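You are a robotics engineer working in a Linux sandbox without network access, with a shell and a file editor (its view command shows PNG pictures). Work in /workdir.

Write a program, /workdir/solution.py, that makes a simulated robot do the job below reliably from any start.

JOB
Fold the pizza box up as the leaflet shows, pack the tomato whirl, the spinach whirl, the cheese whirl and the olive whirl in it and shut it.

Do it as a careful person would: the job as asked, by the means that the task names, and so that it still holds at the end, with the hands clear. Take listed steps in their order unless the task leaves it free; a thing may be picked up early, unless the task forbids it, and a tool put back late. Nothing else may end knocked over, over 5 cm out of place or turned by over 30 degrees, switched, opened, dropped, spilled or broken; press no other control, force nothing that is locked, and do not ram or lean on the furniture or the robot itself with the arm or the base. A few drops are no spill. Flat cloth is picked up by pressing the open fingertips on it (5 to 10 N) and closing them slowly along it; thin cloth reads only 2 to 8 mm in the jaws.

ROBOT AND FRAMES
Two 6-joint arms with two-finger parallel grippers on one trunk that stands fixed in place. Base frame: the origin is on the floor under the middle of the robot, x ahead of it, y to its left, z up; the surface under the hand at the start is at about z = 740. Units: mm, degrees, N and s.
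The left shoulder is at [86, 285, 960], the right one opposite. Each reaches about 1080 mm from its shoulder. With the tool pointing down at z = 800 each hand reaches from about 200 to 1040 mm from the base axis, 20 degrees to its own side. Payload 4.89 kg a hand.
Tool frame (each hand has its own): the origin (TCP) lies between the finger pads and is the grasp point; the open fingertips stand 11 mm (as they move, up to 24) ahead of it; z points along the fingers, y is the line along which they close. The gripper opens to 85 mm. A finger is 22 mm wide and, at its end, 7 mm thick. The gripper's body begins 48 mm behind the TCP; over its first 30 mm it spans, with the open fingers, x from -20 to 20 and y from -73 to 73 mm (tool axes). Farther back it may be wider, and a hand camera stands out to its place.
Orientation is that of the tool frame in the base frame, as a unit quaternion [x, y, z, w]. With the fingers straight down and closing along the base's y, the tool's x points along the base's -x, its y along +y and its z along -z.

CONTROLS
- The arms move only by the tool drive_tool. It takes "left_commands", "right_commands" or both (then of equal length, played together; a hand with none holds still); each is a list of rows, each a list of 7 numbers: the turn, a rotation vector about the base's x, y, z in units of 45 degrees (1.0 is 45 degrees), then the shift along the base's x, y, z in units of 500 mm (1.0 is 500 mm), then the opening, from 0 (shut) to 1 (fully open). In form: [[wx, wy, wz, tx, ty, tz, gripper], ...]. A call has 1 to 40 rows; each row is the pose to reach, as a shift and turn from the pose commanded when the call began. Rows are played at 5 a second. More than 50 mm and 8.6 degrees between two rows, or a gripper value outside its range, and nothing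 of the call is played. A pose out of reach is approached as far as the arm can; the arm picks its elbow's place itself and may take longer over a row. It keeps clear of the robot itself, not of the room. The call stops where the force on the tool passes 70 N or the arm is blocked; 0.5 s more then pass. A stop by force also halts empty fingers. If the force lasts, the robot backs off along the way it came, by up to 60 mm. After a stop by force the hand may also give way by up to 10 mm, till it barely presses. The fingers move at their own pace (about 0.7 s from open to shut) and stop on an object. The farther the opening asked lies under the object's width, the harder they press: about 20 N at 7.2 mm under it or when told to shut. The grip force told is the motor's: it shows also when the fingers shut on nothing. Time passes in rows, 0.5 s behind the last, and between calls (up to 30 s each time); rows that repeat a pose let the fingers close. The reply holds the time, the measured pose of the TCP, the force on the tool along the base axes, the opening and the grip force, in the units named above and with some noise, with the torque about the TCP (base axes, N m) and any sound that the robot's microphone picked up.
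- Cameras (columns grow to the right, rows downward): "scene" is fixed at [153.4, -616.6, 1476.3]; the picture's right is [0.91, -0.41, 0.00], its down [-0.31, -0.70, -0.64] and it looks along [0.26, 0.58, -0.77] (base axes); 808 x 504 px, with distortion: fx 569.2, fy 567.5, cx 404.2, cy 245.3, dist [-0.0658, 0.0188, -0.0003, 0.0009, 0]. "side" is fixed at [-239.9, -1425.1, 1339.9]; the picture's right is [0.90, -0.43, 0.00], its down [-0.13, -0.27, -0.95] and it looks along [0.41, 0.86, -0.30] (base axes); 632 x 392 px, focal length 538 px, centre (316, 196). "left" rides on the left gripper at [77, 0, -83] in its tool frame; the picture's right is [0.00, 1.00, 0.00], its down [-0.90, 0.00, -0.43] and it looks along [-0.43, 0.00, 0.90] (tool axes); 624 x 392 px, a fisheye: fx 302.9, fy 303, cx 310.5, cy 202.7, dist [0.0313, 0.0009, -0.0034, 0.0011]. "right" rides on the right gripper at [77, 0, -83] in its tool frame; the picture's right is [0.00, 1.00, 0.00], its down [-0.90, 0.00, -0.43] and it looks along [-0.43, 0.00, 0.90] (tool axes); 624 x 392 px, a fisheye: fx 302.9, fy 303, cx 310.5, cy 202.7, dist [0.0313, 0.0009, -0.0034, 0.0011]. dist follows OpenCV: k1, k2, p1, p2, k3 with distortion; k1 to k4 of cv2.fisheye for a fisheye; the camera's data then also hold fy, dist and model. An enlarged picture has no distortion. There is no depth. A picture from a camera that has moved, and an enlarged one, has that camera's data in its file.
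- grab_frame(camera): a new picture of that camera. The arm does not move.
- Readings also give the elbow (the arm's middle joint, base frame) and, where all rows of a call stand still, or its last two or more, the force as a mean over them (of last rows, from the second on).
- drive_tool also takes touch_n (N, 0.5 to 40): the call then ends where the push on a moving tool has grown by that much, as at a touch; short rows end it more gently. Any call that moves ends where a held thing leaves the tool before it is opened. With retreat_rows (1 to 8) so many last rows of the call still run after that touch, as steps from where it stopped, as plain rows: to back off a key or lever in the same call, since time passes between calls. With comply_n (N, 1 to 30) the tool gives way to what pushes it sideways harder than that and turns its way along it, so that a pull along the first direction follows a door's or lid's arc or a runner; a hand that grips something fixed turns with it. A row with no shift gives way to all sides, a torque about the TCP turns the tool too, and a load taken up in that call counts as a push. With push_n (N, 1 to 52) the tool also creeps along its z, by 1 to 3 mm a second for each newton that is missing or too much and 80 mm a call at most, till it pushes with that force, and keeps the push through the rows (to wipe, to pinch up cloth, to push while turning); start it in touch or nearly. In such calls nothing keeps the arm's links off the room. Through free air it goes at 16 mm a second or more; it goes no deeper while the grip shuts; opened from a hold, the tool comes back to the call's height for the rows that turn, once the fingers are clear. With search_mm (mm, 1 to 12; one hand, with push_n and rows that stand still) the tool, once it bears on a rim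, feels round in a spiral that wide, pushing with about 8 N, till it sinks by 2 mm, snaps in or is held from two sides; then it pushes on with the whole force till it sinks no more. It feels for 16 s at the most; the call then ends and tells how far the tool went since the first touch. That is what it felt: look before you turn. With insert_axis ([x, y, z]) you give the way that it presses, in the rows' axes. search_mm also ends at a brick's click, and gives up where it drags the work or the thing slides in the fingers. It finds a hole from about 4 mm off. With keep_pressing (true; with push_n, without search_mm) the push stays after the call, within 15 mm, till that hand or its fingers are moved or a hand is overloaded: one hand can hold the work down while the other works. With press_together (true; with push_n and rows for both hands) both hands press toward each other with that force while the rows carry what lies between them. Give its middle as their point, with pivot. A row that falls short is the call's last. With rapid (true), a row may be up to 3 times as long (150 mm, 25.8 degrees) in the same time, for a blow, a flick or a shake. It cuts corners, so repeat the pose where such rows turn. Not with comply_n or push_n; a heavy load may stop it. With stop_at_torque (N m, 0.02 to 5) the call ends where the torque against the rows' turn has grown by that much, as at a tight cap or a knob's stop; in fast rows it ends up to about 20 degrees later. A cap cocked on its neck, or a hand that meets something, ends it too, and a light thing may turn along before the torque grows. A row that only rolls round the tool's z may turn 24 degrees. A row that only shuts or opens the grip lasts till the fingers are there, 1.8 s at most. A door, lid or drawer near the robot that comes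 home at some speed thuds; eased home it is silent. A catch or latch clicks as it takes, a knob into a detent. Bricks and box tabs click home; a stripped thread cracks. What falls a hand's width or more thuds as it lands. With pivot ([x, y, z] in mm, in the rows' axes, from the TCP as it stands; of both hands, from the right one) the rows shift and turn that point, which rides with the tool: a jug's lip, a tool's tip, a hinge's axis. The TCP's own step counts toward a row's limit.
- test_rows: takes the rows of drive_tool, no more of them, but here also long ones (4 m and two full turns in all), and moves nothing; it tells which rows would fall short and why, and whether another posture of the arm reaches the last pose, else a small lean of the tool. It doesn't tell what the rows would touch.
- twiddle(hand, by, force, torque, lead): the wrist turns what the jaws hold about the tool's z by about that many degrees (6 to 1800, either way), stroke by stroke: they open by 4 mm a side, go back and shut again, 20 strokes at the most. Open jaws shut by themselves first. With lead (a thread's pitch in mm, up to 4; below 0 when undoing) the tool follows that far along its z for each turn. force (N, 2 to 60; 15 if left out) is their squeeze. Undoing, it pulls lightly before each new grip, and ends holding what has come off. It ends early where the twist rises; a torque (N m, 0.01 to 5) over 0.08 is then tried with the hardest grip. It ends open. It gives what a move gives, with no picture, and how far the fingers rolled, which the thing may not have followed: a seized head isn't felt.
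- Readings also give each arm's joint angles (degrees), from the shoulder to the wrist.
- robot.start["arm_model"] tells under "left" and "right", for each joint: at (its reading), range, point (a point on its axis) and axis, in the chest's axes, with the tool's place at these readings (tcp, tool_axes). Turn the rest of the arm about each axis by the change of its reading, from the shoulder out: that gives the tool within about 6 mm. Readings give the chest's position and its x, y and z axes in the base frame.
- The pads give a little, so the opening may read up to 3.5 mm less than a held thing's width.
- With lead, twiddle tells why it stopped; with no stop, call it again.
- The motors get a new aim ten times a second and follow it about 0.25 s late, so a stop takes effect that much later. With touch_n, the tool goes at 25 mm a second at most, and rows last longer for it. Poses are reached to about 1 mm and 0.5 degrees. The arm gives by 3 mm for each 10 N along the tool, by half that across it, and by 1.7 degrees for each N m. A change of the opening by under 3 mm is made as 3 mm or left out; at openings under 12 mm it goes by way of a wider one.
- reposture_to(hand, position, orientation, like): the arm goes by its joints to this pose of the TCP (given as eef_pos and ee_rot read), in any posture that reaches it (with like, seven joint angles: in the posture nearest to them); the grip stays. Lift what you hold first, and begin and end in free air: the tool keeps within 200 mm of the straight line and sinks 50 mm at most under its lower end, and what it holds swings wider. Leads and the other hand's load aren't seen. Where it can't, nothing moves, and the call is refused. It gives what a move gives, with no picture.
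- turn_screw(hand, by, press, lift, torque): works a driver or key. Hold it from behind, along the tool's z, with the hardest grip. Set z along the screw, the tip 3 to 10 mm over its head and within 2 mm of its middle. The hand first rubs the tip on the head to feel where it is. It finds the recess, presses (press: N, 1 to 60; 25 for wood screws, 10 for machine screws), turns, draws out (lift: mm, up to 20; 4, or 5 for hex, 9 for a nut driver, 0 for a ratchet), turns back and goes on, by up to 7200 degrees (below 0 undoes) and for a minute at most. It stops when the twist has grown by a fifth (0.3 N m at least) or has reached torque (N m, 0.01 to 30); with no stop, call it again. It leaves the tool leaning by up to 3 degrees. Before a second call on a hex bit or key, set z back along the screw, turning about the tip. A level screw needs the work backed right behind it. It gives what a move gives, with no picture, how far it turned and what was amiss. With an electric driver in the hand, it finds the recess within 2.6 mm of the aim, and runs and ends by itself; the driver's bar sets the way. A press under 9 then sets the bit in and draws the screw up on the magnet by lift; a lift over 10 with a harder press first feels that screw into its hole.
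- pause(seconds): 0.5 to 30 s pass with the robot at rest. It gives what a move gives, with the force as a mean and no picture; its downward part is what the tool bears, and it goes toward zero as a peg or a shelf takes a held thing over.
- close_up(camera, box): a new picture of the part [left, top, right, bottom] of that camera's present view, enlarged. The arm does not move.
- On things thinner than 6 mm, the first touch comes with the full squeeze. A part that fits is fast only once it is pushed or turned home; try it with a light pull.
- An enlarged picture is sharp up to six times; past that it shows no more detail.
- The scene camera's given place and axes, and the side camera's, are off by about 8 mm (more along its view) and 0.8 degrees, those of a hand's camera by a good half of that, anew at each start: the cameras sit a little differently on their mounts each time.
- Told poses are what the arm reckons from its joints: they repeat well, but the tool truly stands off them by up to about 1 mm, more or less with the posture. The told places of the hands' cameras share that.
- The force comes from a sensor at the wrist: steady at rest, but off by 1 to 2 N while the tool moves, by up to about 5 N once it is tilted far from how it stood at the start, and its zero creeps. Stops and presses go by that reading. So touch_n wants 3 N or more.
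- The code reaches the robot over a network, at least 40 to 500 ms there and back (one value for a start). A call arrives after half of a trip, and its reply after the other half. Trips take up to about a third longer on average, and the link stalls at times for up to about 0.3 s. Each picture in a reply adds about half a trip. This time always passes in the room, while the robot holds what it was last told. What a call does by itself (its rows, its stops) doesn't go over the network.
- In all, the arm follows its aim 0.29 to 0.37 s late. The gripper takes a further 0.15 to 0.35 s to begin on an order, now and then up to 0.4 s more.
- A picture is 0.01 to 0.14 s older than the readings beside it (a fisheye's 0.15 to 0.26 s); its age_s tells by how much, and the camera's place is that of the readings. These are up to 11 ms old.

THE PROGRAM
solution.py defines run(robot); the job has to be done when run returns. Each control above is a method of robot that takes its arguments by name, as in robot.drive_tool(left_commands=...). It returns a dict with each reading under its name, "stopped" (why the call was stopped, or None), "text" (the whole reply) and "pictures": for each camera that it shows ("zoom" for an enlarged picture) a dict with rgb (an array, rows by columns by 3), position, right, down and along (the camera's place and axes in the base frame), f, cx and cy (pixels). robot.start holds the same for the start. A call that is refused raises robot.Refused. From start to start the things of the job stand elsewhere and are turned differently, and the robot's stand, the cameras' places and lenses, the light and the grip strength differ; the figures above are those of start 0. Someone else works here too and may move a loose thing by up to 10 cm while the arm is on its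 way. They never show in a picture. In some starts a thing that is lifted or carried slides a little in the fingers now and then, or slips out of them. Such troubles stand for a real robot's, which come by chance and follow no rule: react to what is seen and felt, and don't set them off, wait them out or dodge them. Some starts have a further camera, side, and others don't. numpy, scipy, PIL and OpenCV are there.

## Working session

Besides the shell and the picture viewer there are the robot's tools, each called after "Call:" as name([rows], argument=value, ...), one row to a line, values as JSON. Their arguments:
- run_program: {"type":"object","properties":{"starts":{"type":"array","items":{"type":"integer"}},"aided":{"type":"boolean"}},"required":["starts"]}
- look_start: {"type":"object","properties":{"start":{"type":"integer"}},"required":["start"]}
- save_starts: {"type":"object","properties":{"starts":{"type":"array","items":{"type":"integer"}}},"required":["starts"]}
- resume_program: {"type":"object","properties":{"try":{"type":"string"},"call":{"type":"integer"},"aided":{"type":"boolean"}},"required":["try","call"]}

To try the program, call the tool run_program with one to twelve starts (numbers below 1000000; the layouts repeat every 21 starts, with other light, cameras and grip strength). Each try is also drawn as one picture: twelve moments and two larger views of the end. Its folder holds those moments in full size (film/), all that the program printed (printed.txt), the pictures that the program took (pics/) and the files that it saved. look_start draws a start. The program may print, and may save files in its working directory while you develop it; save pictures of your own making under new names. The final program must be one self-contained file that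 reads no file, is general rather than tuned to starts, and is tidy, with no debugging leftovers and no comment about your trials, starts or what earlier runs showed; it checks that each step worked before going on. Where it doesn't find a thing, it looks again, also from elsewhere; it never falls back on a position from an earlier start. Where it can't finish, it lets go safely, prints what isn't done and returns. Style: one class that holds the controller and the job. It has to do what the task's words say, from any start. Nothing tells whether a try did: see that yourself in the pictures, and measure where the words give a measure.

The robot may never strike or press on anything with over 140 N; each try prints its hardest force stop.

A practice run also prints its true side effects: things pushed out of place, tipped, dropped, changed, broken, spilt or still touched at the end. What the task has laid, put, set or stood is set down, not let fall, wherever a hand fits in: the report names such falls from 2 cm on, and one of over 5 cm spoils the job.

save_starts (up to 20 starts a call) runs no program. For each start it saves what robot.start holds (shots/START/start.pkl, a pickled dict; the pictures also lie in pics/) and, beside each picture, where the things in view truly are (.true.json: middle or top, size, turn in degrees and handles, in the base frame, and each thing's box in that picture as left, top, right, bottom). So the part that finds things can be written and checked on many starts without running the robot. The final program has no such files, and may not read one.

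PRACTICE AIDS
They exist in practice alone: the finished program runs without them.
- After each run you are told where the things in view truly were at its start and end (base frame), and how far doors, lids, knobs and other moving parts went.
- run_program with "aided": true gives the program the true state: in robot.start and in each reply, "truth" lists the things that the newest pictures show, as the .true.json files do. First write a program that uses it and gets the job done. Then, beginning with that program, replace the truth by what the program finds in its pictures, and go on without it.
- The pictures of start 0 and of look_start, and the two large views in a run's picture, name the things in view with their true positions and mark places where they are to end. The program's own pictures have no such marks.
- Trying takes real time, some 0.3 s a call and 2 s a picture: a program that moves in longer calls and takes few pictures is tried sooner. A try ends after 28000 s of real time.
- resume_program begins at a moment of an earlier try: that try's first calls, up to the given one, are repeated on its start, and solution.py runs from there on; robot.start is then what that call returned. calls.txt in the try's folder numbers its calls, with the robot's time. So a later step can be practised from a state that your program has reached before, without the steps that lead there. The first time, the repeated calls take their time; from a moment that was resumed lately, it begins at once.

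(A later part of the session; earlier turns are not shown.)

```bash
cd /workdir; sed -n 1,175p runs/051_start7/printed.txt | cut -c1-215 | grep -v '^  #.*\[.*\] \[.*\]  \[' | head -120
```

```text
 fit#9 0.99 [ 702.4 -394.8  -25.6] err [-0.5 -0.4 -0.4]  t25
 whirls#11 cheese [-1.3 -1.1] olive [-0.8 -1.1] spinach [-0.3 -2.6] tomato [-0.8 -2.6]
edge [-45.  531.3] wall 728 place [ 575.5 -289.1  -33. ] mounts [-1.4 -2.9 -3.5  0.   0.5 -0. ] [ 0.6 -3.1  1.9 -0.3  0.   0.3]
STEP drag #11 across=-30 left_swing=60 right_swing=0 t35
 fit#14 0.92 [ 702.6 -394.1  -25.5] err [-0.4  0.2 -0.5]  t46
 fit#19 0.98 [ 593.2 -301.3  -28.5] err [ 0.  -0.1 -0.2] wt=0/1 t58
STEP drag #19 across=-30 left_swing=0 right_swing=0 t58
 fit#22 0.93 [ 593.  -300.7  -28.3] err [-0.4  0.5 -0.2] wt=0/1 t63
 fit#27 0.98 [ 579.2 -291.4  -32. ] err [-0.2 -0.5 -0.4] wt=0/1 t73
STEP far side #27 hand=right lean=0 swing=0 t73
 fit#30 0.96 [ 579.1 -291.7  -32. ] err [-0.3 -0.7 -0.3] wt=0/1 t78
 fit#35 0.93 [ 579.1 -291.5  -32. ] err [-0.3 -0.5 -0.3] wt=0/1 t86
  #40 r [ 1.8 -0.7  1.9] [ 4.8 -1.4  7.4] fs=146 ffe=-28 fbe=-28 [-0.5 -0.7 -0.3]
  #41 r [-0.3 -0.7  0. ] [-0.9  0.4 -0.1] fs=86 ffe=-12 fbe=-12 [-0.5 -0.7 -0.3]
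 fit#44 0.93 [ 579.3 -291.7  -32.2] err [-0.3 -0.9 -0.4] wt=0/1 fs=88/86 ffe=0/-12 t116
STEP near side #44 hand=right lean=0 swing=0 t116
  #49 r [-0.7 -0.6  1.3] [-6.9 -1.   8.2] ns=148 nfe=-32 nbe=-32 [-1.1 -0.7 -0.5]
  #50 r [ 0.6 -0.3  0. ] [-1.4  0.4 -0.8] ns=87 nfe=-15 nbe=-15 [-1.1 -0.7 -0.5]
 fit#53 0.67 [ 578.4 -290.9  -31.6] err [-2.   0.1  0.1] wt=0/1 fs=86/86 ffe=0/-12 ns=89/87 nfe=0/-15 nbe=0/-15 t146
 fit#53 0.67 [ 578.4 -291.   -31.6] err [-2.   0.   0.1] wt=0/1 fs=86/86 ffe=0/-12 ns=88/87 nfe=0/-15 nbe=0/-15 t146
 fit#53 0.67 [ 578.4 -290.9  -31.6] err [-2.   0.1  0.1] wt=0/1 fs=86/86 ffe=0/-12 ns=89/87 nfe=0/-15 nbe=0/-15 t146
 fit#53 0.76 [ 580.6 -292.5  -32.2] err [ 0.2 -1.5 -0.5] wt=0/1 fs=89/86 ffe=0/-12 ns=85/87 nfe=0/-15 nbe=0/-15 t146
STEP far back ear #53 lean=0 swing=0 t146
  #56 r [ 0.2 -0.3  2. ] [-2.5 -3.   6.7] fs=98 fbe=167 nbe=-15 [ 0.2 -1.5 -0.5]
  #57 r [-0.3 -0.9 -1. ] [ 0.1 -0.3 -0.8] fs=86 fbe=98 [ 0.2 -1.5 -0.5]
 fit#60 0.67 [ 578.7 -290.7  -31.5] err [-1.7  0.3  0.2] fs=86/86 ffe=0/-12 fbe=91/98 ns=89/87 nfe=0/-15 nbe=0/-15 t175
 fit#60 0.67 [ 578.7 -290.7  -31.5] err [-1.7  0.3  0.2] fs=86/86 ffe=0/-12 fbe=0/98 ns=89/87 nfe=0/-15 nbe=0/-15 t175
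 fit#60 0.67 [ 578.7 -290.7  -31.5] err [-1.7  0.3  0.2] fs=86/86 ffe=0/-12 fbe=91/98 ns=89/87 nfe=0/-15 nbe=0/-15 t175
 fit#60 0.67 [ 578.7 -290.7  -31.5] err [-1.7  0.3  0.2] fs=86/86 ffe=0/-12 fbe=0/98 ns=89/87 nfe=0/-15 nbe=0/-15 t175
 fit#63 0.78 [ 578.7 -289.9  -31.6] err [-0.1 -0.5 -0.1] fs=88/86 ffe=0/-12 fbe=91/98 ns=87/87 nfe=0/-15 nbe=0/-15 t190
STEP near back ear #63 lean=0 swing=0 t190
 fit#66 0.68 [ 577.4 -289.1  -31.4] err [-1.4  0.3  0.1] fs=87/86 ffe=0/-12 fbe=91/? ns=89/87 nfe=0/-15 nbe=0/-15 t194
 fit#66 0.68 [ 577.4 -289.1  -31.4] err [-1.4  0.3  0.1] fs=87/86 ffe=0/-12 fbe=91/? ns=89/87 nfe=0/-15 nbe=0/-15 t194
 fit#69 0.79 [ 578.5 -290.   -31.6] err [-0.4 -0.7 -0.2] fs=88/? ffe=0/-12 fbe=91/98 ns=87/87 nfe=0/-15 nbe=0/-15 t201
 fit#72 0.68 [ 577.5 -288.7  -31.4] err [-1.3  0.7  0.1] fs=87/86 ffe=0/-12 fbe=91/? ns=89/87 nfe=0/-15 nbe=0/-15 t205
 fit#72 0.68 [ 577.5 -288.7  -31.4] err [-1.3  0.7  0.1] fs=87/86 ffe=0/-12 fbe=91/? ns=89/87 nfe=0/-15 nbe=0/-15 t205
 fit#75 0.79 [ 578.5 -289.9  -31.5] err [-0.3 -0.5 -0.1] fs=88/? ffe=0/-12 fbe=91/98 ns=87/87 nfe=0/-15 nbe=0/-15 t213
 fit#78 0.69 [ 577.5 -288.6  -31.4] err [-1.3  0.8  0.1] fs=87/86 ffe=0/-12 fbe=91/? ns=89/87 nfe=0/-15 nbe=0/-15 t217
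 fit#78 0.69 [ 577.5 -288.6  -31.4] err [-1.3  0.8  0.1] fs=87/86 ffe=0/-12 fbe=91/? ns=89/87 nfe=0/-15 nbe=0/-15 t217
 fit#81 0.79 [ 578.6 -289.8  -31.5] err [-0.3 -0.5 -0.1] fs=88/? ffe=0/-12 fbe=91/98 ns=87/87 nfe=0/-15 nbe=0/-15 t225
near back ear: the box does not keep still
 fit#85 0.79 [ 578.4 -289.6  -31.7] err [-0.5 -0.2 -0.3] fs=87/? ffe=0/-12 fbe=92/98 ns=87/87 nfe=0/-15 nbe=91/-15 t231
STEP far front ear #85 lean=20 swing=0 t231
 fit#88 0.76 [ 578.2 -289.4  -31.7] err [-0.6  0.  -0.2] fs=89/86 ffe=0/-12 fbe=93/98 ns=87/87 nfe=0/-15 nbe=91/-15 t235
 fit#93 0.67 [ 578.6 -290.   -31.7] err [-0.2 -0.4 -0.2] fs=85/86 ffe=0/-12 fbe=93/98 ns=87/87 nfe=0/-15 nbe=91/-15 t243
 fit#93 0.67 [ 578.6 -290.   -31.7] err [-0.2 -0.4 -0.2] fs=85/86 ffe=0/-12 fbe=93/98 ns=87/87 nfe=0/-15 nbe=91/-15 t243
 fit#96 0.81 [ 577.8 -290.3  -31.6] err [-0.1 -0.5 -0.2] fs=88/? ffe=0/-12 fbe=93/98 ns=87/87 nfe=0/-15 nbe=91/-15 t253
far front ear: the box has moved
 fit#100 0.84 [ 577.5 -290.   -31.7] err [-0.4 -0.1 -0.3] fs=88/? ffe=-13/-12 fbe=94/98 ns=87/87 nfe=0/-15 nbe=91/-15 t259
STEP far front ear #100 lean=20 swing=0 t259
 fit#103 0.84 [ 577.2 -290.   -31.7] err [-0.6 -0.2 -0.3] fs=88/86 ffe=-13/-12 fbe=94/98 ns=87/87 nfe=0/-15 nbe=91/-15 t263
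 fit#108 0.71 [ 577.7 -290.6  -31.7] err [-0.1 -0.8 -0.3] fs=85/86 ffe=-12/-12 fbe=94/98 ns=86/87 nfe=0/-15 nbe=91/-15 t271
  #111 l [-0.6 -0.5  0.5] [-0.8 -0.3 -0.5] ffe=139 nfe=-15 [-0.3 -0.4 -0.4]
  #112 l [-0.1 -0.4  0.6] [-0.3  0.1 -0.4] ffe=81 [-0.3 -0.4 -0.4]
 fit#115 0.69 [ 577.9 -290.5  -31.7] err [-0.1 -0.3 -0.4] fs=83/85 ffe=82/81 fbe=94/98 ns=87/87 nfe=0/-15 nbe=91/-15 t292
 fit#115 0.69 [ 577.8 -290.5  -31.7] err [-0.2 -0.3 -0.4] fs=83/85 ffe=64/81 fbe=94/98 ns=87/87 nfe=0/-15 nbe=91/-15 t292
 fit#115 0.69 [ 577.9 -290.5  -31.7] err [-0.1 -0.3 -0.4] fs=83/85 ffe=82/81 fbe=94/98 ns=87/87 nfe=0/-15 nbe=91/-15 t292
 fit#115 0.69 [ 577.8 -290.5  -31.7] err [-0.2 -0.3 -0.4] fs=83/85 ffe=64/81 fbe=94/98 ns=87/87 nfe=0/-15 nbe=91/-15 t292
 fit#118 0.86 [ 576.6 -290.8  -31.5] err [-0.3 -0.7 -0.3] fs=87/? ffe=83/81 fbe=94/98 ns=87/86 nfe=0/-15 nbe=91/-15 t306
STEP near front ear #118 lean=0 swing=0 t306
 fit#121 0.83 [ 576.5 -290.6  -31.6] err [-0.3 -0.4 -0.3] fs=88/85 ffe=83/81 fbe=94/98 ns=87/86 nfe=0/-15 nbe=91/-15 t312
 fit#126 0.70 [ 576.7 -290.8  -31.6] err [-0.3 -0.6 -0.3] fs=85/85 ffe=83/81 fbe=95/98 ns=87/86 nfe=0/-15 nbe=91/-15 t319
  #129 l [0.6 0.6 1.6] [0.6 2.9 4.5] ns=93 nfe=144 [-0.3 -0.4 -0.4]
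  #130 l [-0.3 -0.3 -0.1] [ 0.  -0.6 -0.4] ns=86 nfe=84 [-0.3 -0.4 -0.4]
 fit#133 0.72 [ 576.3 -290.8  -31.4] err [-0.7 -0.4 -0.2] fs=84/85 ffe=83/81 fbe=95/98 ns=87/86 nfe=82/84 nbe=91/-15 t341
STEP front wall #133 flank=near lean=0 swing=0 t341
 fit#136 0.86 [ 574.6 -290.5  -31.6] err [-1.4  0.3 -0.4] fs=87/85 ffe=84/81 fbe=95/98 ns=88/86 nfe=83/84 nbe=91/-15 t346
 fit#141 0.76 [ 574.9 -290.4  -31.7] err [-1.1  0.4 -0.4] fs=88/85 ffe=84/81 fbe=95/98 ns=86/86 nfe=83/84 nbe=91/-15 t354
  #145 l [-0.  -0.9 -0.7] [-11.3   0.9   0.4] fw=90 wt=4 iw=2 fs=83 ffe=90 nfe=90 [-1.1  0.4 -0.2]
  #146 l [ 0.1 -0.2 -0. ] [-0.1 -1.2 -0.1] fw=43 wt=1 ffe=81 nfe=84 [-1.1  0.4  0. ]
 fit#149 0.76 [ 574.2 -291.5  -32. ] err [-2.  -0.5 -0.3] fw=44/43 wt=0/1 iw=0/1 fs=85/83 ffe=84/81 fbe=95/98 ns=86/85 nfe=83/84 nbe=91/-15 t374
STEP inner wall #149 flank=near swing=0 t374
 fit#152 0.89 [ 573.5 -292.4  -31.9] err [-1.1 -1.  -0.3] fw=43/43 wt=0/1 iw=0/1 fs=85/83 ffe=84/81 fbe=96/98 ns=86/85 nfe=83/84 nbe=91/-15 t379
 fit#157 0.70 [ 573.6 -292.6  -31.9] err [-0.9 -1.2 -0.3] fw=43/? wt=0/1 iw=0/1 fs=84/83 ffe=84/81 fbe=96/98 ns=85/85 nfe=83/84 nbe=91/-15 t386
 fit#157 0.70 [ 573.6 -292.6  -31.9] err [-0.9 -1.2 -0.3] fw=43/? wt=0/1 iw=0/1 fs=84/83 ffe=84/81 fbe=96/98 ns=85/85 nfe=83/84 nbe=91/-15 t386
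 fit#160 0.94 [ 573.1 -292.1  -31.8] err [-0.2 -0.5 -0. ] fw=44/43 wt=0/1 iw=0/1 fs=85/? ffe=84/81 fbe=96/98 ns=85/? nfe=83/84 nbe=91/-15 t396
inner wall: the box has moved
 fit#164 0.91 [ 573.1 -291.9  -31.9] err [-0.2 -0.2 -0.2] fw=43/43 wt=-11/1 iw=15/1 fs=85/? ffe=84/81 fbe=96/98 ns=85/? nfe=83/84 nbe=91/-15 t402
STEP inner wall #164 flank=near swing=0 t402
 fit#167 0.88 [ 572.3 -292.8  -32. ] err [-1.1 -1.2 -0.4] fw=43/43 wt=-12/1 iw=13/1 fs=85/83 ffe=84/81 fbe=97/98 ns=85/85 nfe=83/84 nbe=91/-15 t407
 fit#172 0.72 [ 572.2 -292.9  -32. ] err [-1.1 -1.3 -0.4] fw=43/? wt=-12/1 iw=12/1 fs=84/83 ffe=84/81 fbe=97/98 ns=85/85 nfe=83/84 nbe=91/-15 t415
  #174 l [-0.4 -0.6 -1.5] [ 0.3 -2.   3.3] fw=82 wt=82 iw=14 fs=87 ffe=90 ns=87 nfe=89 [-1.2 -1.3 -0.3]
  #175 r [-0.5 -0.5 -1.9] [-0.6  0.6  1. ] wt=86 iw=11 [-2.2 -1.9 -0.3]
  #176 l [ 0.4 -0.4 -1. ] [-0.7  1.8  3.8] iw=9 [-2.2 -2.1 -0.2]
  #177 l [ 0.3 -1.   0.8] [-0.3  3.6 10.1] r [-0.2 -0.2 -2.5] [ 1.3 -3.6  3.8] fw=85 iw=41 fs=90 ns=90 [-2.2 -2.1 -0.2]
  #178 l [1.5 1.9 0.5] [ 3.2 21.3 17. ] r [ 0.4 -3.4  4.9] [ -3.9 -32.6  15.7] fw=90 iw=76 [-4.2 -3.9 -0.3]
  #179 l [1.5 1.9 0. ] [ 0.8 19.7 38. ] r [-0.1 -2.2  4.9] [ -0.  -28.7  10.3] wt=81 iw=82 [-4.4 -3.9 -0.3]
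  #180 l [1.3 2.5 0. ] [ 0.9  5.4 36.9] r [-1.  -0.2  0.2] [0.2 1.  0. ] wt=84 iw=80 [-4.4 -3.9 -0.3]
  #181 l [ 1.5  3.3 -0.4] [ 1.8  6.3 39.5] wt=88 iw=75 [-4.2 -3.9 -0.3]
  #182 l [-0.3 -0.4 -0.1] [ 0.1 -1.   0.1] r [ 0.2 -0.3 -0.8] [-0.3  1.1  0.9] fw=51 wt=53 iw=45 fs=86 ffe=84 nfe=85 [2.2 1.9 0. ]
 fit#185 0.93 [ 568.8 -295.2  -32.3] err [-1.2 -0.5 -0.2] fw=51/51 wt=42/53 iw=85/45 fs=88/? ffe=84/84 fbe=96/98 ns=88/? nfe=83/85 nbe=91/-14 t451
STEP inner wall #185 flank=far swing=0 t451
 fit#188 0.85 [ 568.5 -296.   -32.4] err [-1.5 -1.2 -0.4] fw=50/51 wt=43/53 iw=86/45 fs=88/86 ffe=84/84 fbe=97/98 ns=89/87 nfe=83/85 nbe=91/-14 t457
 fit#193 0.75 [ 568.6 -296.   -32.4] err [-1.4 -1.2 -0.4] fw=50/51 wt=44/53 iw=85/45 fs=87/86 ffe=84/84 fbe=97/98 ns=87/87 nfe=83/85 nbe=91/-14 t464
  #195 l [-0.4 -1.5 -3.2] [2.3 1.4 4.5] fw=89 ffe=92 nfe=91 [-1.4 -1.  -0.3]
  #197 l [ 0.5 -2.8 -1.1] [-0.6  1.9  7.1] r [-1.   0.9 -4. ] [ 0.5 -1.7  1.5] wt=69 iw=64 [-1.4 -1.  -0.3]
  #198 l [ 0.9  1.5 -0.8] [ 2.  21.1 15. ] r [-0.6 -2.7  5.7] [ -0.9 -29.   16.1] wt=74 iw=95 [-1.6 -1.8  0. ]
  #201 l [0.9 2.8 0.6] [-0.1  8.4 40.5] wt=78 iw=91 [-1.6 -1.8  0. ]
  #202 l [-0.1 -0.   0.3] [ 0.5 -1.3 -0.2] r [-0.1  0.4 -0.8] [-0.   0.6  0.5] fw=52 wt=53 iw=55 fs=86 ffe=84 nfe=85 [ 1.6  0.2 -0.1]
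 fit#205 0.93 [ 566.  -296.6  -32.4] err [-1.  -0.5 -0.3] fw=52/52 wt=42/53 iw=82/55 fs=87/? ffe=84/84 fbe=97/98 ns=88/87 nfe=83/85 nbe=91/-14 t497
STEP inner wall #205 flank=far swing=0 t497
 fit#208 0.86 [ 565.8 -297.3  -32.5] err [-1.2 -1.1 -0.3] fw=51/52 wt=43/53 iw=82/55 fs=88/86 ffe=84/84 fbe=97/98 ns=88/87 nfe=83/85 nbe=91/-14 t502
 fit#213 0.77 [ 565.7 -297.3  -32.5] err [-1.3 -1.1 -0.3] fw=51/52 wt=43/53 iw=82/55 fs=86/86 ffe=84/84 fbe=97/98 ns=87/87 nfe=83/85 nbe=91/-14 t509
  #215 l [-0.1 -1.4 -3.3] [2.2 1.3 3.7] fw=89 ffe=91 nfe=91 [-1.3 -1.1 -0.3]
  #217 l [ 0.1 -2.6 -0.8] [-0.7  2.6  9. ] r [-1.1  0.9 -3.8] [-1.  -0.7  2.2] wt=62 iw=72 [-1.3 -0.9 -0.4]
  #218 l [ 0.4  0.7 -1.2] [ 0.9 19.9 15.3] r [-0.9 -1.4  4.3] [ -0.3 -25.4  11.8] wt=69 iw=105 [-1.3 -0.9 -0.4]
 fit#225 0.91 [ 563.4 -297.3  -32.7] err [-1.1 -0.3 -0.1] fw=89/89 wt=92/70 iw=90/104 fs=89/? ffe=85/90 fbe=97/98 ns=89/88 nfe=85/90 nbe=91/-14 t542
STEP back wall #225 flank=far lean=0 swing=0 t542
 fit#228 0.92 [ 564.1 -297.7  -32.7] err [-0.3 -0.7 -0.1] fw=90/89 wt=92/70 iw=90/104 fs=89/88 ffe=85/? fbe=98/98 ns=89/88 nfe=85/? nbe=91/-14 t547
  #229 l [ 0.1  0.3 -0. ] [ 0.4 -0.8  0.1] nfe=90 [-0.3 -0.7 -0.1]
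 fit#233 0.91 [ 564.  -297.9  -32.7] err [-0.4 -0.9 -0.1] fw=90/89 wt=92/70 iw=90/104 fs=89/88 ffe=85/? fbe=98/98 ns=89/88 nfe=85/90 nbe=91/-14 t555
  #237 r [-4.2  0.9 -1.3] [-1.2 -0.1 -0.1] fw=52 ffe=84 [-3.4  0.3  1.2]
back wall: the right hand does not feel what it should
 fit#241 0.81 [ 566.  -298.8  -33.8] err [-1.4 -0.6  0.1] fw=90/52 wt=92/? iw=90/62 fs=89/86 ffe=85/84 fbe=98/98 ns=89/87 nfe=85/85 nbe=91/-14 t576
STEP back wall #241 flank=far lean=0 swing=0 t576
  #245 r [-1.1 -0.7  0.6] [11.6 -1.6  1.6] bw=76 lid=12 fw=4 ns=82 nbe=-17 [-2.6  0.9  1.8]
  #246 r [ 0.6 -0.6 -0.2] [-0.6  0.1 -1.2] fw=52 bw=20 lid=5 ffe=84 nfe=84 [-3.   1.2  2.2]
 fit#249 0.77 [ 568.2 -300.3  -36.1] err [-0.8 -0.3 -0.1] fw=90/? wt=92/? iw=90/60 bw=23/20 lid=0/5 fs=88/86 ffe=85/? fbe=98/98 ns=83/82 nfe=85/? nbe=91/-15 t596
STEP back wall #249 flank=far lean=0 swing=0 t596
  #252 r [-1.5 -0.6 -0.4] [ 8.9 -0.6  0.5] bw=73 lid=18 fw=2 [-1.8  1.6  1.9]
```

```bash
cd /workdir && cat > dev/sec.sh <<'E'
#!/bin/bash
# dev/sec.sh RUN 'step name' : log lines of that step, without fits
awk -v s="STEP $2" 'index($0,"STEP")==1{on=(index($0,s)==1)} on' /workdir/runs/$1/printed.txt | grep -v '^ fit' | sed 's/\[ */[/g; s/  */ /g' | cut -c1-190
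E
chmod +x dev/sec.sh; for r in 051_start0 051_start18 051_start4 046_start5 046_start15; do echo "== $r"; dev/sec.sh $r 'inner wall' | grep -v '^ #[0-9]* r [^l]*\] \[[^a-z]*$'; done
```

```text
== 051_start0
STEP inner wall #120 flank=far swing=0 t266
 #130 l [-0.5 0.9 -0.7] [2. -1.2 2.6] fw=80 wt=84 iw=14 fs=87 ffe=89 [-0.4 -0.4 -0.4]
 #131 r [-0.2 -0. -1.3] [0. -1.4 0.2] wt=88 iw=11 [-1. -1. -0.6]
 #132 l [-0.3 -0.2 -0.7] [-0.8 0.8 2.9] [-1. -1.8 -0.4]
 #133 l [-0.1 -0.6 0.9] [-1.8 3.3 11.8] r [-0.4 0.6 -2.1] [-0.3 -5. 5.6] fw=83 wt=74 iw=55 [-1. -1.8 -0.4]
 #134 l [0.1 1.6 0.7] [-0.6 21.6 21.1] r [-0.9 -3.9 5.3] [-2.9 -34. 13.7] fw=89 wt=88 iw=76 [-0.6 -3.4 -0.2]
 #135 l [0.1 1.2 0.6] [-0.3 20. 38. ] r [-0.6 -3. 5.6] [-4. -33. 15.5] wt=82 iw=83 [-0.6 -3.6 -0.2]
 #136 l [-0.2 1.9 0.6] [-0.4 5.9 38.1] r [-0. -0.2 -0.6] [-0.2 -1.3 -0.9] wt=84 iw=80 [-0.6 -3.6 -0.2]
 #137 l [-0. 1.9 0.5] [-1. 7.3 39.6] iw=78 [-0.6 -3.6 -0.2]
 #138 l [-0. 0.1 0.4] [0.1 0.4 -0.5] r [-0.3 -0.3 -0. ] [0. -1.3 -1. ] fw=50 wt=52 iw=45 fs=86 ffe=86 [-0.4 -2.4 -0.4]
STEP inner wall #141 flank=far swing=0 t305
 #151 l [-0.6 -0.2 -2.2] [-2. 1.9 4.5] fw=86 wt=54 ffe=89 [-1. -0.7 -0.3]
 #152 r [0.2 -0.6 -1.4] [0. -1.7 0.3] wt=58 [-1.2 0.9 -0.2]
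 #153 l [-0.6 -1.4 -0.7] [-0.7 1.3 7.6] r [-0.3 0.9 -3.5] [1.1 -4.1 1.6] wt=63 iw=72 fs=88 [-1. 0.9 -0.3]
 #154 l [0.2 1.3 -0.9] [0.4 22.2 15.4] r [-0. -2.7 6. ] [-3.2 -31.7 15.1] fw=91 wt=73 iw=96 ffe=91 nfe=91 [-1.4 -1.9 -0.2]
 #155 l [0.2 1.6 0.7] [1.9 23.6 36.5] r [-0.1 -2.2 6.1] [-2.2 -31.2 13.9] [-1.4 -2.3 0. ]
 #156 l [0.2 2.2 0.5] [1.6 6.2 34.1] r [-0.1 -0.1 -0.2] [-0.2 -1.1 -0.9] wt=75 iw=95 [-1.4 -2.1 -0.2]
 #157 l [-0. 2.1 1.8] [1.9 9.6 41.8] [-1.4 -1.9 -0.2]
 #158 l [0.2 0.2 0.4] [0.3 -0.5 0.2] r [0.4 0. -0.1] [0.1 -0.8 -1.2] fw=52 wt=52 iw=54 fs=86 ffe=86 nfe=88 [-1. -0.9 -0.3]
STEP inner wall #161 flank=far swing=0 t341
 #171 l [-0.8 -0.3 -1.9] [-1.4 3.3 4. ] fw=85 ffe=89 [-1.3 -0.7 -0.4]
 #172 r [0.5 -0.2 -1.5] [0. -1.9 0. ] fw=49 wt=51 ffe=86 [-3.5 19.7 -2.1]
 #173 l [-0.8 -1.5 -2.7] [-0.9 0.2 1.2] r [-1. 1.3 -4.1] [-0.4 -1.4 0.1] fw=46 [-3.5 22.1 -1.9]
 #174 l [-0.6 0.3 -1.7] [-0.7 19.4 14.5] r [0.2 -4.1 8.2] [-0.4 -33.1 22.6] wt=80 iw=34 nfe=84 [-2.3 14.1 -1. ]
inner wall: the right hand does not feel what it should
STEP inner wall #178 flank=near swing=0 t372
 #188 l [-1.3 -0.5 -2.5] [0.2 2.6 3.4] fw=88 wt=51 ffe=90 nfe=91 [-1.3 -1. -0.3]
 #189 r [0.1 -0.3 -1.1] [-0.2 -0.6 0.8] fw=86 wt=57 nfe=89 [-1.1 0.8 -0.2]
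 #190 l [-0.3 -1.8 -1.1] [0. 2.2 6.5] r [-0.5 1. -2.1] [0.1 -2.2 4.4] iw=76 [-1.1 0.8 -0.2]
 #191 l [-0.4 0.1 -1.3] [0.9 22.8 14.6] r [-0.3 -0.1 4.3] [-4.3 -22.6 10.9] fw=90 wt=69 iw=110 fs=88 ns=88 [-1.1 0.8 -0.2]
 >> heard: click, click
 #192 l [-0.3 -0.4 -0.1] [0.2 21.7 37.2] r [-0.1 0.3 2.9] [-4.7 -22.5 9.3] wt=80 iw=100 [-1.1 0.8 -0.2]
 #193 l [-0.2 -0.4 -0.1] [-0.5 3.4 34.6] r [-0.7 0.1 0.4] [-0.3 -1.1 -0.2] [-1.1 0.8 -0.2]
 #194 l [-0.1 -0.4 0.2] [0.4 3.1 37.9] wt=89 iw=90 [-1.1 1. -0.2]
 #195 l [-0.1 -0.4 -0.3] [0.3 0.4 0. ] r [0.6 -0.7 0.8] [0. -1. -0.6] [-0.7 1. -0.2]
== 051_start18
STEP inner wall #122 flank=far swing=0 t286
 #132 l [-0.5 -0.4 -0.1] [0.1 0.2 3.5] fw=80 wt=81 iw=14 fs=87 ffe=90 ns=87 nfe=90 [-0.4 -0.7 -0.2]
 #133 r [-0.2 0. -2.4] [-0.1 -0. -0.6] wt=88 iw=11 [-1.2 -1.5 -0.3]
 #134 l [0.6 -0.1 -1. ] [0.9 1.5 5. ] [-1.2 -1.7 -0.3]
 #135 l [0.6 -1.4 0.7] [-1.2 2.7 14.4] r [-0.3 0.4 -3. ] [1.8 -3.8 2.3] fw=84 wt=76 iw=54 [-1.2 -1.7 -0.3]
 #136 l [1.6 1.2 0.6] [2.3 21.6 19.7] r [-0. -4.1 5.8] [-4.1 -33.4 8.7] fw=90 wt=92 iw=67 [-2. -5.1 0.1]
 #137 l [2.1 2. -0.2] [2.2 21.5 36.5] r [0. -3.1 5.9] [-3.1 -30.8 8.1] iw=70 [-2. -5.1 0.1]
 #138 l [1.6 1.2 0.1] [2.8 3.3 35.7] r [0.3 0.5 -0.1] [0.4 0.1 -1.9] wt=83 iw=37 [-2. -5.1 0.1]
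 #139 l [1.7 0.9 -1.1] [1.7 4.3 37.5] wt=93 [-2. -5.1 0.1]
 #140 l [0.7 0.2 0.1] [0.1 0.4 -0.6] r [0.7 0.3 -0.6] [0.3 -0.3 -2.4] fw=51 wt=53 fs=86 ffe=85 ns=87 nfe=86 [-0.4 -1.7 -0.2]
STEP inner wall #143 flank=far swing=0 t330
 #153 l [-1.4 -1.2 -2.8] [1.8 0.9 5.5] fw=87 wt=55 ffe=90 nfe=89 [-1. -0.3 -0.2]
 #154 r [-0.4 -0.2 -2.5] [-0.5 -0.7 -1.4] wt=60 iw=39 [-1. -0.3 -0.2]
 #155 l [-0.7 -1.7 -1.7] [0.2 1.1 8.5] r [-1.7 2. -5. ] [0.2 -1.5 -0.1] wt=76 iw=60 fs=88 [-1. -0.3 -0.2]
 >> stopped in row 8 (left hand): the force on the tool passed its limit at 70 N (the readings are from after the stop); the commanded pose is now the measured one
 #156 l [0.2 0.6 1. ] [-2.6 0.4 8.3] r [-0.4 -7.9 5.5] [-0. -2.1 0.2] wt=91 iw=68 [-1. -2.7 0. ]
inner wall: stopped in row 8 (left hand): the force on the tool passed its limit at 70 N (the readings are from after the stop); the commanded pose is now the measured one
STEP inner wall #160 flank=far swing=0 t362
 #170 l [0.1 -0.1 -5.8] [2.1 1.2 5.6] fw=91 ffe=94 nfe=93 [-0.7 -0.5 -0.2]
 #171 r [-0.5 -0.1 -2.4] [-0.3 -0.4 -1.3] wt=57 [-0.5 0.5 0. ]
 #172 l [0.6 -1.7 -4.2] [0.3 2. 10.1] r [-1. 1.3 -5.2] [-0.1 -1.7 0.1] wt=79 iw=57 fs=88 ns=88 [-0.5 0.5 0. ]
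 #173 l [2.1 3.1 -3.1] [1.7 25.4 16.9] r [0.1 -5. 7.9] [-4.8 -36.3 13.1] iw=84 [-1.5 -1.1 0.2]
 #174 l [1.8 4. -1.1] [3.5 28.3 38.8] r [0.1 -4.2 7.9] [-2.9 -36.5 12.7] iw=86 [-1.5 -1.3 0.2]
 #175 l [1.8 3.9 -1.2] [2.1 9.6 38.9] r [-1.2 -0.2 -0.3] [-0.3 -0.3 -2.2] [-1.5 -1.3 0.2]
 #176 l [2.1 4.4 -0.2] [1. 14. 45.1] wt=82 iw=82 [-1.5 -1.1 0.2]
 #177 l [0.7 0.3 -3.6] [0.1 0.1 -0.8] r [0.1 0. -0.1] [0.2 -0.2 -2. ] fw=52 wt=53 iw=48 fs=86 ffe=85 ns=87 nfe=86 [2.3 15.3 -0.2]
STEP inner wall #180 flank=far swing=0 t401
 #190 l [-0.2 -0.4 -5.6] [0.8 0.9 5.5] fw=90 ffe=93 nfe=92 [-0.8 -0.2 -0.2]
 #191 r [0. 0.2 -2.5] [0. -0.2 -1.9] wt=54 [-0.6 -0. -0.2]
 #192 l [0.7 -1.6 -3.6] [-0.7 1.4 10.8] r [-1.5 1.8 -5.6] [0.8 -1.5 -0.7] wt=69 iw=68 [-0.6 -0. -0.2]
 #193 l [1.6 1.1 -2.9] [2.4 19.7 19.4] r [-0. -0.8 5.8] [-4.2 -23.3 10.2] iw=109 [-1.4 1. 0.3]
 #194 l [1.7 2. -0.6] [-0.2 24.1 39.6] r [-0. -0.4 5.4] [-2.1 -25.3 6.1] [-1.4 1. 0.3]
 #195 l [1.7 1.9 -0.7] [-0.8 5.3 40.8] r [0.3 0.1 0.2] [0.1 0. -2.2] [-1.4 1.2 0.2]
 #196 l [1.6 2.1 1.1] [0.9 8.7 47.1] [-1.4 1.2 0.2]
 #197 l [-0. 0.6 -2.8] [0.3 -0.1 -0.9] r [0.1 0.1 -0.2] [0.3 -0.7 -2.3] [-0.4 2.6 0.1]
== 051_start4
STEP inner wall #159 flank=far swing=0 t348
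 #169 l [-0.6 -0. 0.2] [-0.7 -1.6 3.1] fw=80 wt=80 iw=15 fs=86 ffe=90 ns=86 nfe=90 [-0. -0.3 -0.2]
 #170 r [-0.2 0. -1.1] [0.8 0.6 2.1] wt=86 iw=13 [-0.2 -0.5 -0. ]
 #171 l [-0.4 -1.2 -1.3] [0. 0.6 1. ] [-0.2 -0.5 -0. ]
 #172 l [-0.2 -1.6 0.1] [-1.5 2.2 10.1] r [-0.3 0.3 -2.5] [1.7 -2.7 5.4] fw=84 wt=76 iw=55 [-0.2 -0.5 -0. ]
 #173 l [0.5 1.3 -0.2] [1.1 23.5 15.7] r [-0.4 -3.8 6.4] [-3. -29.6 13.9] fw=90 wt=81 iw=82 [-0.2 -3.3 0.5]
 #174 l [0.7 1.4 0. ] [0.6 23.6 35.4] r [-0.2 -3.5 6.3] [-2.3 -30.4 13.5] [-0.2 -3.3 0.5]
 #175 l [0.7 1.9 -0.3] [0.6 5.8 35.6] r [-0.5 -0.1 -0.3] [0.4 0.5 -0.3] wt=83 iw=80 [-0.2 -3.3 0.5]
 #176 l [0.6 2.8 -0.3] [1.2 9.4 37.9] wt=88 iw=76 [-0.2 -3.3 0.5]
 #177 l [0.6 -0.5 0.2] [0.6 -0.6 0.5] r [-0.8 -0.7 -0.7] [0.3 0.3 -0.4] fw=50 wt=51 iw=45 fs=86 ffe=84 ns=86 nfe=84 [1.4 5.5 0.1]
STEP inner wall #180 flank=far swing=0 t389
 #190 l [-0.1 -0.6 -2.5] [1.3 1.3 4.7] fw=86 ffe=89 nfe=89 [-0.4 -0.6 -0.1]
 #191 r [-0.4 -0.4 -2.1] [0.1 -0. -0.3] wt=58 [-0.4 -0.2 0.1]
 #192 l [0.4 -1.6 -1.5] [-1.9 2. 9.5] r [-0.6 0.8 -3.3] [0.4 -0.6 4. ] wt=60 iw=74 [-0.4 -0. 0.1]
 #193 l [0.4 0.5 -2. ] [-0.8 22.2 14.2] r [-0.4 -0.6 3.7] [0.8 -23. 8.8] fw=91 wt=69 iw=107 [-0.2 -0. 0.4]
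 #194 l [0.6 0.9 0. ] [1.2 24.4 37.7] r [-0.3 -0.6 3.7] [2.5 -24.5 8.6] [-0.2 0.4 0.6]
 #195 l [0.6 1.1 -0. ] [-0.2 4.6 34.3] r [-0.2 -0.2 -0.3] [0.7 0.2 -0.4] [-0.2 0.4 0.6]
 #196 l [0.4 1.1 1.2] [-2.4 8.7 43.1] [-0.2 0.4 0.6]
 #197 l [0.6 -0.2 -0.4] [0.3 -0.6 -0.3] r [-0.5 -0.7 -0.3] [0.2 0.5 -0.5] fw=51 wt=50 iw=62 fs=86 ffe=84 nfe=84 [0.6 1.4 0.6]
STEP inner wall #200 flank=far swing=0 t428
 #210 l [-0.3 -0.5 -2.9] [1.3 1.5 4. ] fw=87 ffe=89 nfe=89 [-0.2 -0.6 -0.1]
 #211 r [-0.4 -0.2 -2.7] [0.3 0.1 0.2] fw=83 wt=55 [-0. 2.2 0.1]
 #212 l [0.7 -1.4 -2. ] [0.9 1.2 4.7] r [-0.5 1. -5. ] [1.2 -2. 1.1] fw=86 wt=60 iw=79 fs=87 [-0. 2.2 0.1]
 #213 l [0.7 0.1 -2. ] [0.4 19. 11.7] r [-0.6 -0.8 5.4] [-1.6 -22.9 10.7] fw=90 wt=69 iw=108 [0.6 0.4 0.3]
 #214 l [0.8 1. -0.1] [1.9 23.5 34.5] r [-0.9 0.1 5.4] [-0.6 -24.5 9.5] [0.6 0.4 0.3]
 #215 l [0.8 1. -0.1] [0.2 5.2 34.3] r [-0.7 0.2 -0.8] [0.3 0.2 -0.1] [0.8 0.4 0.3]
 #216 l [0.6 1.1 1.3] [0. 7.2 41.5] [0.4 0.6 0.4]
 #217 l [0.2 -0.1 0.4] [0.4 -0.3 -0.5] r [-0.4 -0.2 -0.2] [0.5 0.3 -0.2] [1. 0.4 0.1]
== 046_start5
STEP inner wall #115 flank=far swing=0 t279
 #123 l [-0.5 -0.9 0.4] [-0.2 -0.8 5.5] fw=92 wt=58 iw=28 fs=84 ffe=104 ns=84 nfe=104 [-0.3 -0.6 -0.6]
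 #124 r [-0.4 0.1 -0.1] [-0.3 -1.9 5. ] iw=31 [-0.5 -0.6 -0.6]
 #125 l [-0.2 -0.9 -1. ] [1.2 -3.4 0.6] [-0.5 -0.6 -0.6]
 #126 l [0.4 0.4 -1.1] [1.1 16.1 12.4] r [0.1 -1.8 3.1] [4.3 -25.5 7.4] wt=63 iw=112 fs=88 ffe=91 ns=88 nfe=91 [-0.5 0.6 0.1]
 #127 l [0. 0.1 -0.2] [0.4 19.4 36.1] r [0.1 0.3 2.4] [4.6 -23.7 9.8] wt=75 iw=105 [1.9 2. 1.8]
 >> heard: click, click
 #128 l [-0. 0.3 -0.5] [-0.8 -1.2 33.5] r [-0.2 0.2 -0.3] [0.5 -0.5 -0.8] wt=80 iw=100 [2.1 2. 1.8]
 #129 l [0.2 -0.3 -0.2] [0.7 1.3 35.9] wt=88 iw=91 [2.1 2.2 1.8]
 #130 l [0.3 -0.4 -0.2] [-0.6 -1. 0.1] r [-1. -0. -0.5] [0.3 -0.7 -0.6] [2.5 1.6 1.5]
== 046_start15
STEP inner wall #100 flank=near swing=0 t282
 #108 l [-0.6 0.9 2.3] [-2. 4.7 9.7] fw=93 wt=35 iw=50 fs=80 ffe=107 ns=80 nfe=107 [-1. -0.5 0. ]
 #109 r [-0.2 0.7 0.7] [-1.8 -0.1 7.1] iw=54 [-1.4 0.9 -0. ]
 #110 l [-0.8 -0.5 -1.8] [0. 2. 0.4] [-1.4 0.9 -0. ]
 #111 l [-1. 0.9 -1.9] [0.4 20.2 12.7] r [1.9 -1.2 4.4] [0.4 -22.3 6.4] fw=90 wt=63 iw=113 fs=88 ffe=90 ns=88 nfe=90 [-4. 1.5 -0.3]
 #112 l [-1.4 0.5 -0.6] [0. 19.5 32.8] r [1.7 0.4 2.3] [3. -18.6 1.9] wt=78 iw=102 [-4. 1.5 -0.3]
 >> heard: click, click
 #113 l [-1.4 0.6 -0.6] [-0.2 3.7 32.7] r [0.5 0.7 -0.4] [-0.1 0.6 -0.3] iw=100 [-4. 1.5 -0.3]
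 #114 l [-1.2 0.6 -0.2] [0.4 3.7 38. ] wt=88 iw=91 [-4. 1.5 -0.3]
 #115 l [-0.9 0.5 -0.3] [0.3 -0.2 -0.6] r [0.5 1.1 -0.7] [-0.4 1. -0.6] [-3.4 1.5 -0.5]
```

```bash
cd /workdir && for r in 046_start5 046_start15 046_start7 048_start18 048_start0; do echo "== $r"; dev/sec.sh $r 'back wall' | head -12;  dev/sec.sh $r 'lid laid' | head -5; done; grep -n "def plan_back\|def plan_wall" -A24 snap/src_046/e_steps.py | sed -n 1,60p | cut -c1-170
```

```text
== 046_start5
STEP back wall #133 flank=near lean=0 swing=0 t320
 #137 l [-1.7 0.3 0.1] [-1.8 -2.2 49.4] ffe=90 [0.2 0.3 -0.3]
 #141 r [-0.4 0.9 -1.3] [-0.5 -0.9 -0.5] [0.1 -0.2 -0.4]
 #142 r [-0.6 0.4 -0.5] [-12.6 0.9 -0.6] [0.1 -0.2 -0.4]
 #144 r [4.1 1.4 0.5] [-0.4 -0.9 -0.6] ffe=90 [0.3 0. -0.4]
 #145 r [-0.4 0.4 -0.8] [-0.6 -0.2 -0.7] [0.3 0. -0.4]
== 046_start15
STEP back wall #118 flank=near lean=0 swing=0 t332
 #122 l [-1.8 1.1 0.5] [-3.6 1. 51.5] [-0.4 0.7 -0. ]
 #126 r [0. 0.8 -1.9] [-0.2 -0.5 0.3] [0.3 0.9 -0.1]
 #127 r [0.3 0.1 -0.8] [-12.8 -1.5 1. ] [0.3 0.9 -0.1]
 #129 r [4.5 1.3 1.3] [-0. -0.7 0. ] bw=10 ffe=90 [0.1 1.1 -0.4]
 #130 r [-0.1 0.5 -0.4] [-0.3 -0.5 0. ] [0.3 1.1 -0.2]
== 046_start7
STEP back wall #122 flank=near lean=0 swing=0 t315
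 #126 l [-1.1 0.1 -0.1] [-3.4 -0.8 50.6] ffe=90 [-0.7 -0.5 -0.2]
 #130 r [0.4 -0.5 -0.2] [-0.5 0.1 6.6] [-1. -0.3 -0.2]
 #131 r [1.1 -0.1 -0.3] [-10.2 -1.5 0.3] [-1. -0.3 -0.2]
 #133 r [4.3 0.6 0.4] [-0.5 -0.1 0.1] ffe=90 nfe=90 [-1. -0.7 -0.7]
 #134 r [-0.1 0. -1.1] [-0.3 0.1 -0.6] [-1. -0.7 -0.7]
== 048_start18
== 048_start0
53:    def plan_wall(self, name, hand, width, radius, top, down_to, angles, flank, lean, swing):
54-        """Stands the front or the back wall up by friction on a side edge of what hangs on it, and lets it down again."""
55-        holder, end, outward = OTHER[hand], END[hand], FLANKS[flank] * X
56-        axes = tool(180, 0, end * lean)
57-        at = leading(axes, -outward - Z)
58-        start = angles[name] - 3 if angles[name] > 8 else 0
59-
60-        def push(angle=start, out=0, squeeze=0, bend=0, step=40):
61-            point, turned = on_panel(name, (width + out) * outward + (FRONT + radius) * end * Y + .6 * Z, {name: angle})
62-            return Way(point, axes, at, force=turned @ (squeeze * outward - bend * CREASE_TORQUE / radius * Z), step=step)
63-
64-        up = [push(angle, -angle / 45, 10, min(1, (angle - start) / 25)) for angle in np.arange(top, start, -4)[::-1]]
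65-        down = [push(angle, angle / 60 - 3.5, 10, max(angle / 40 - 1.4, -1)) for angle in np.arange(down_to, top, 6)[::-1]]
66-        return Plan(holder, self.hold_at(holder, 0, 36 * end, swing), [
67-            *self.take_edge(hand, push, 10), Move(**{hand: up}, pause=2),
68-            Move(**{hand: [*down, push(down_to, 10), raised(push(down_to, 10), 80)]})])
69-
70-    def plan_roll(self, angles, flank, swing):
71-        """Bends the inner wall over the ears, then pinches it against the front wall till its tabs are in the slots."""
72-        side = FLANKS[flank]
73-        over, inside = tool(90, 11 * side), tool(-90, -13 * side, -22)
74-        toe = leading(over, -Y - Z)
75-
76-        def bend(y, z, force=0 * Z, step=40, at=toe):
77-            return Way(vec(43 * side, y, z), over, at, force=force, step=step)
```

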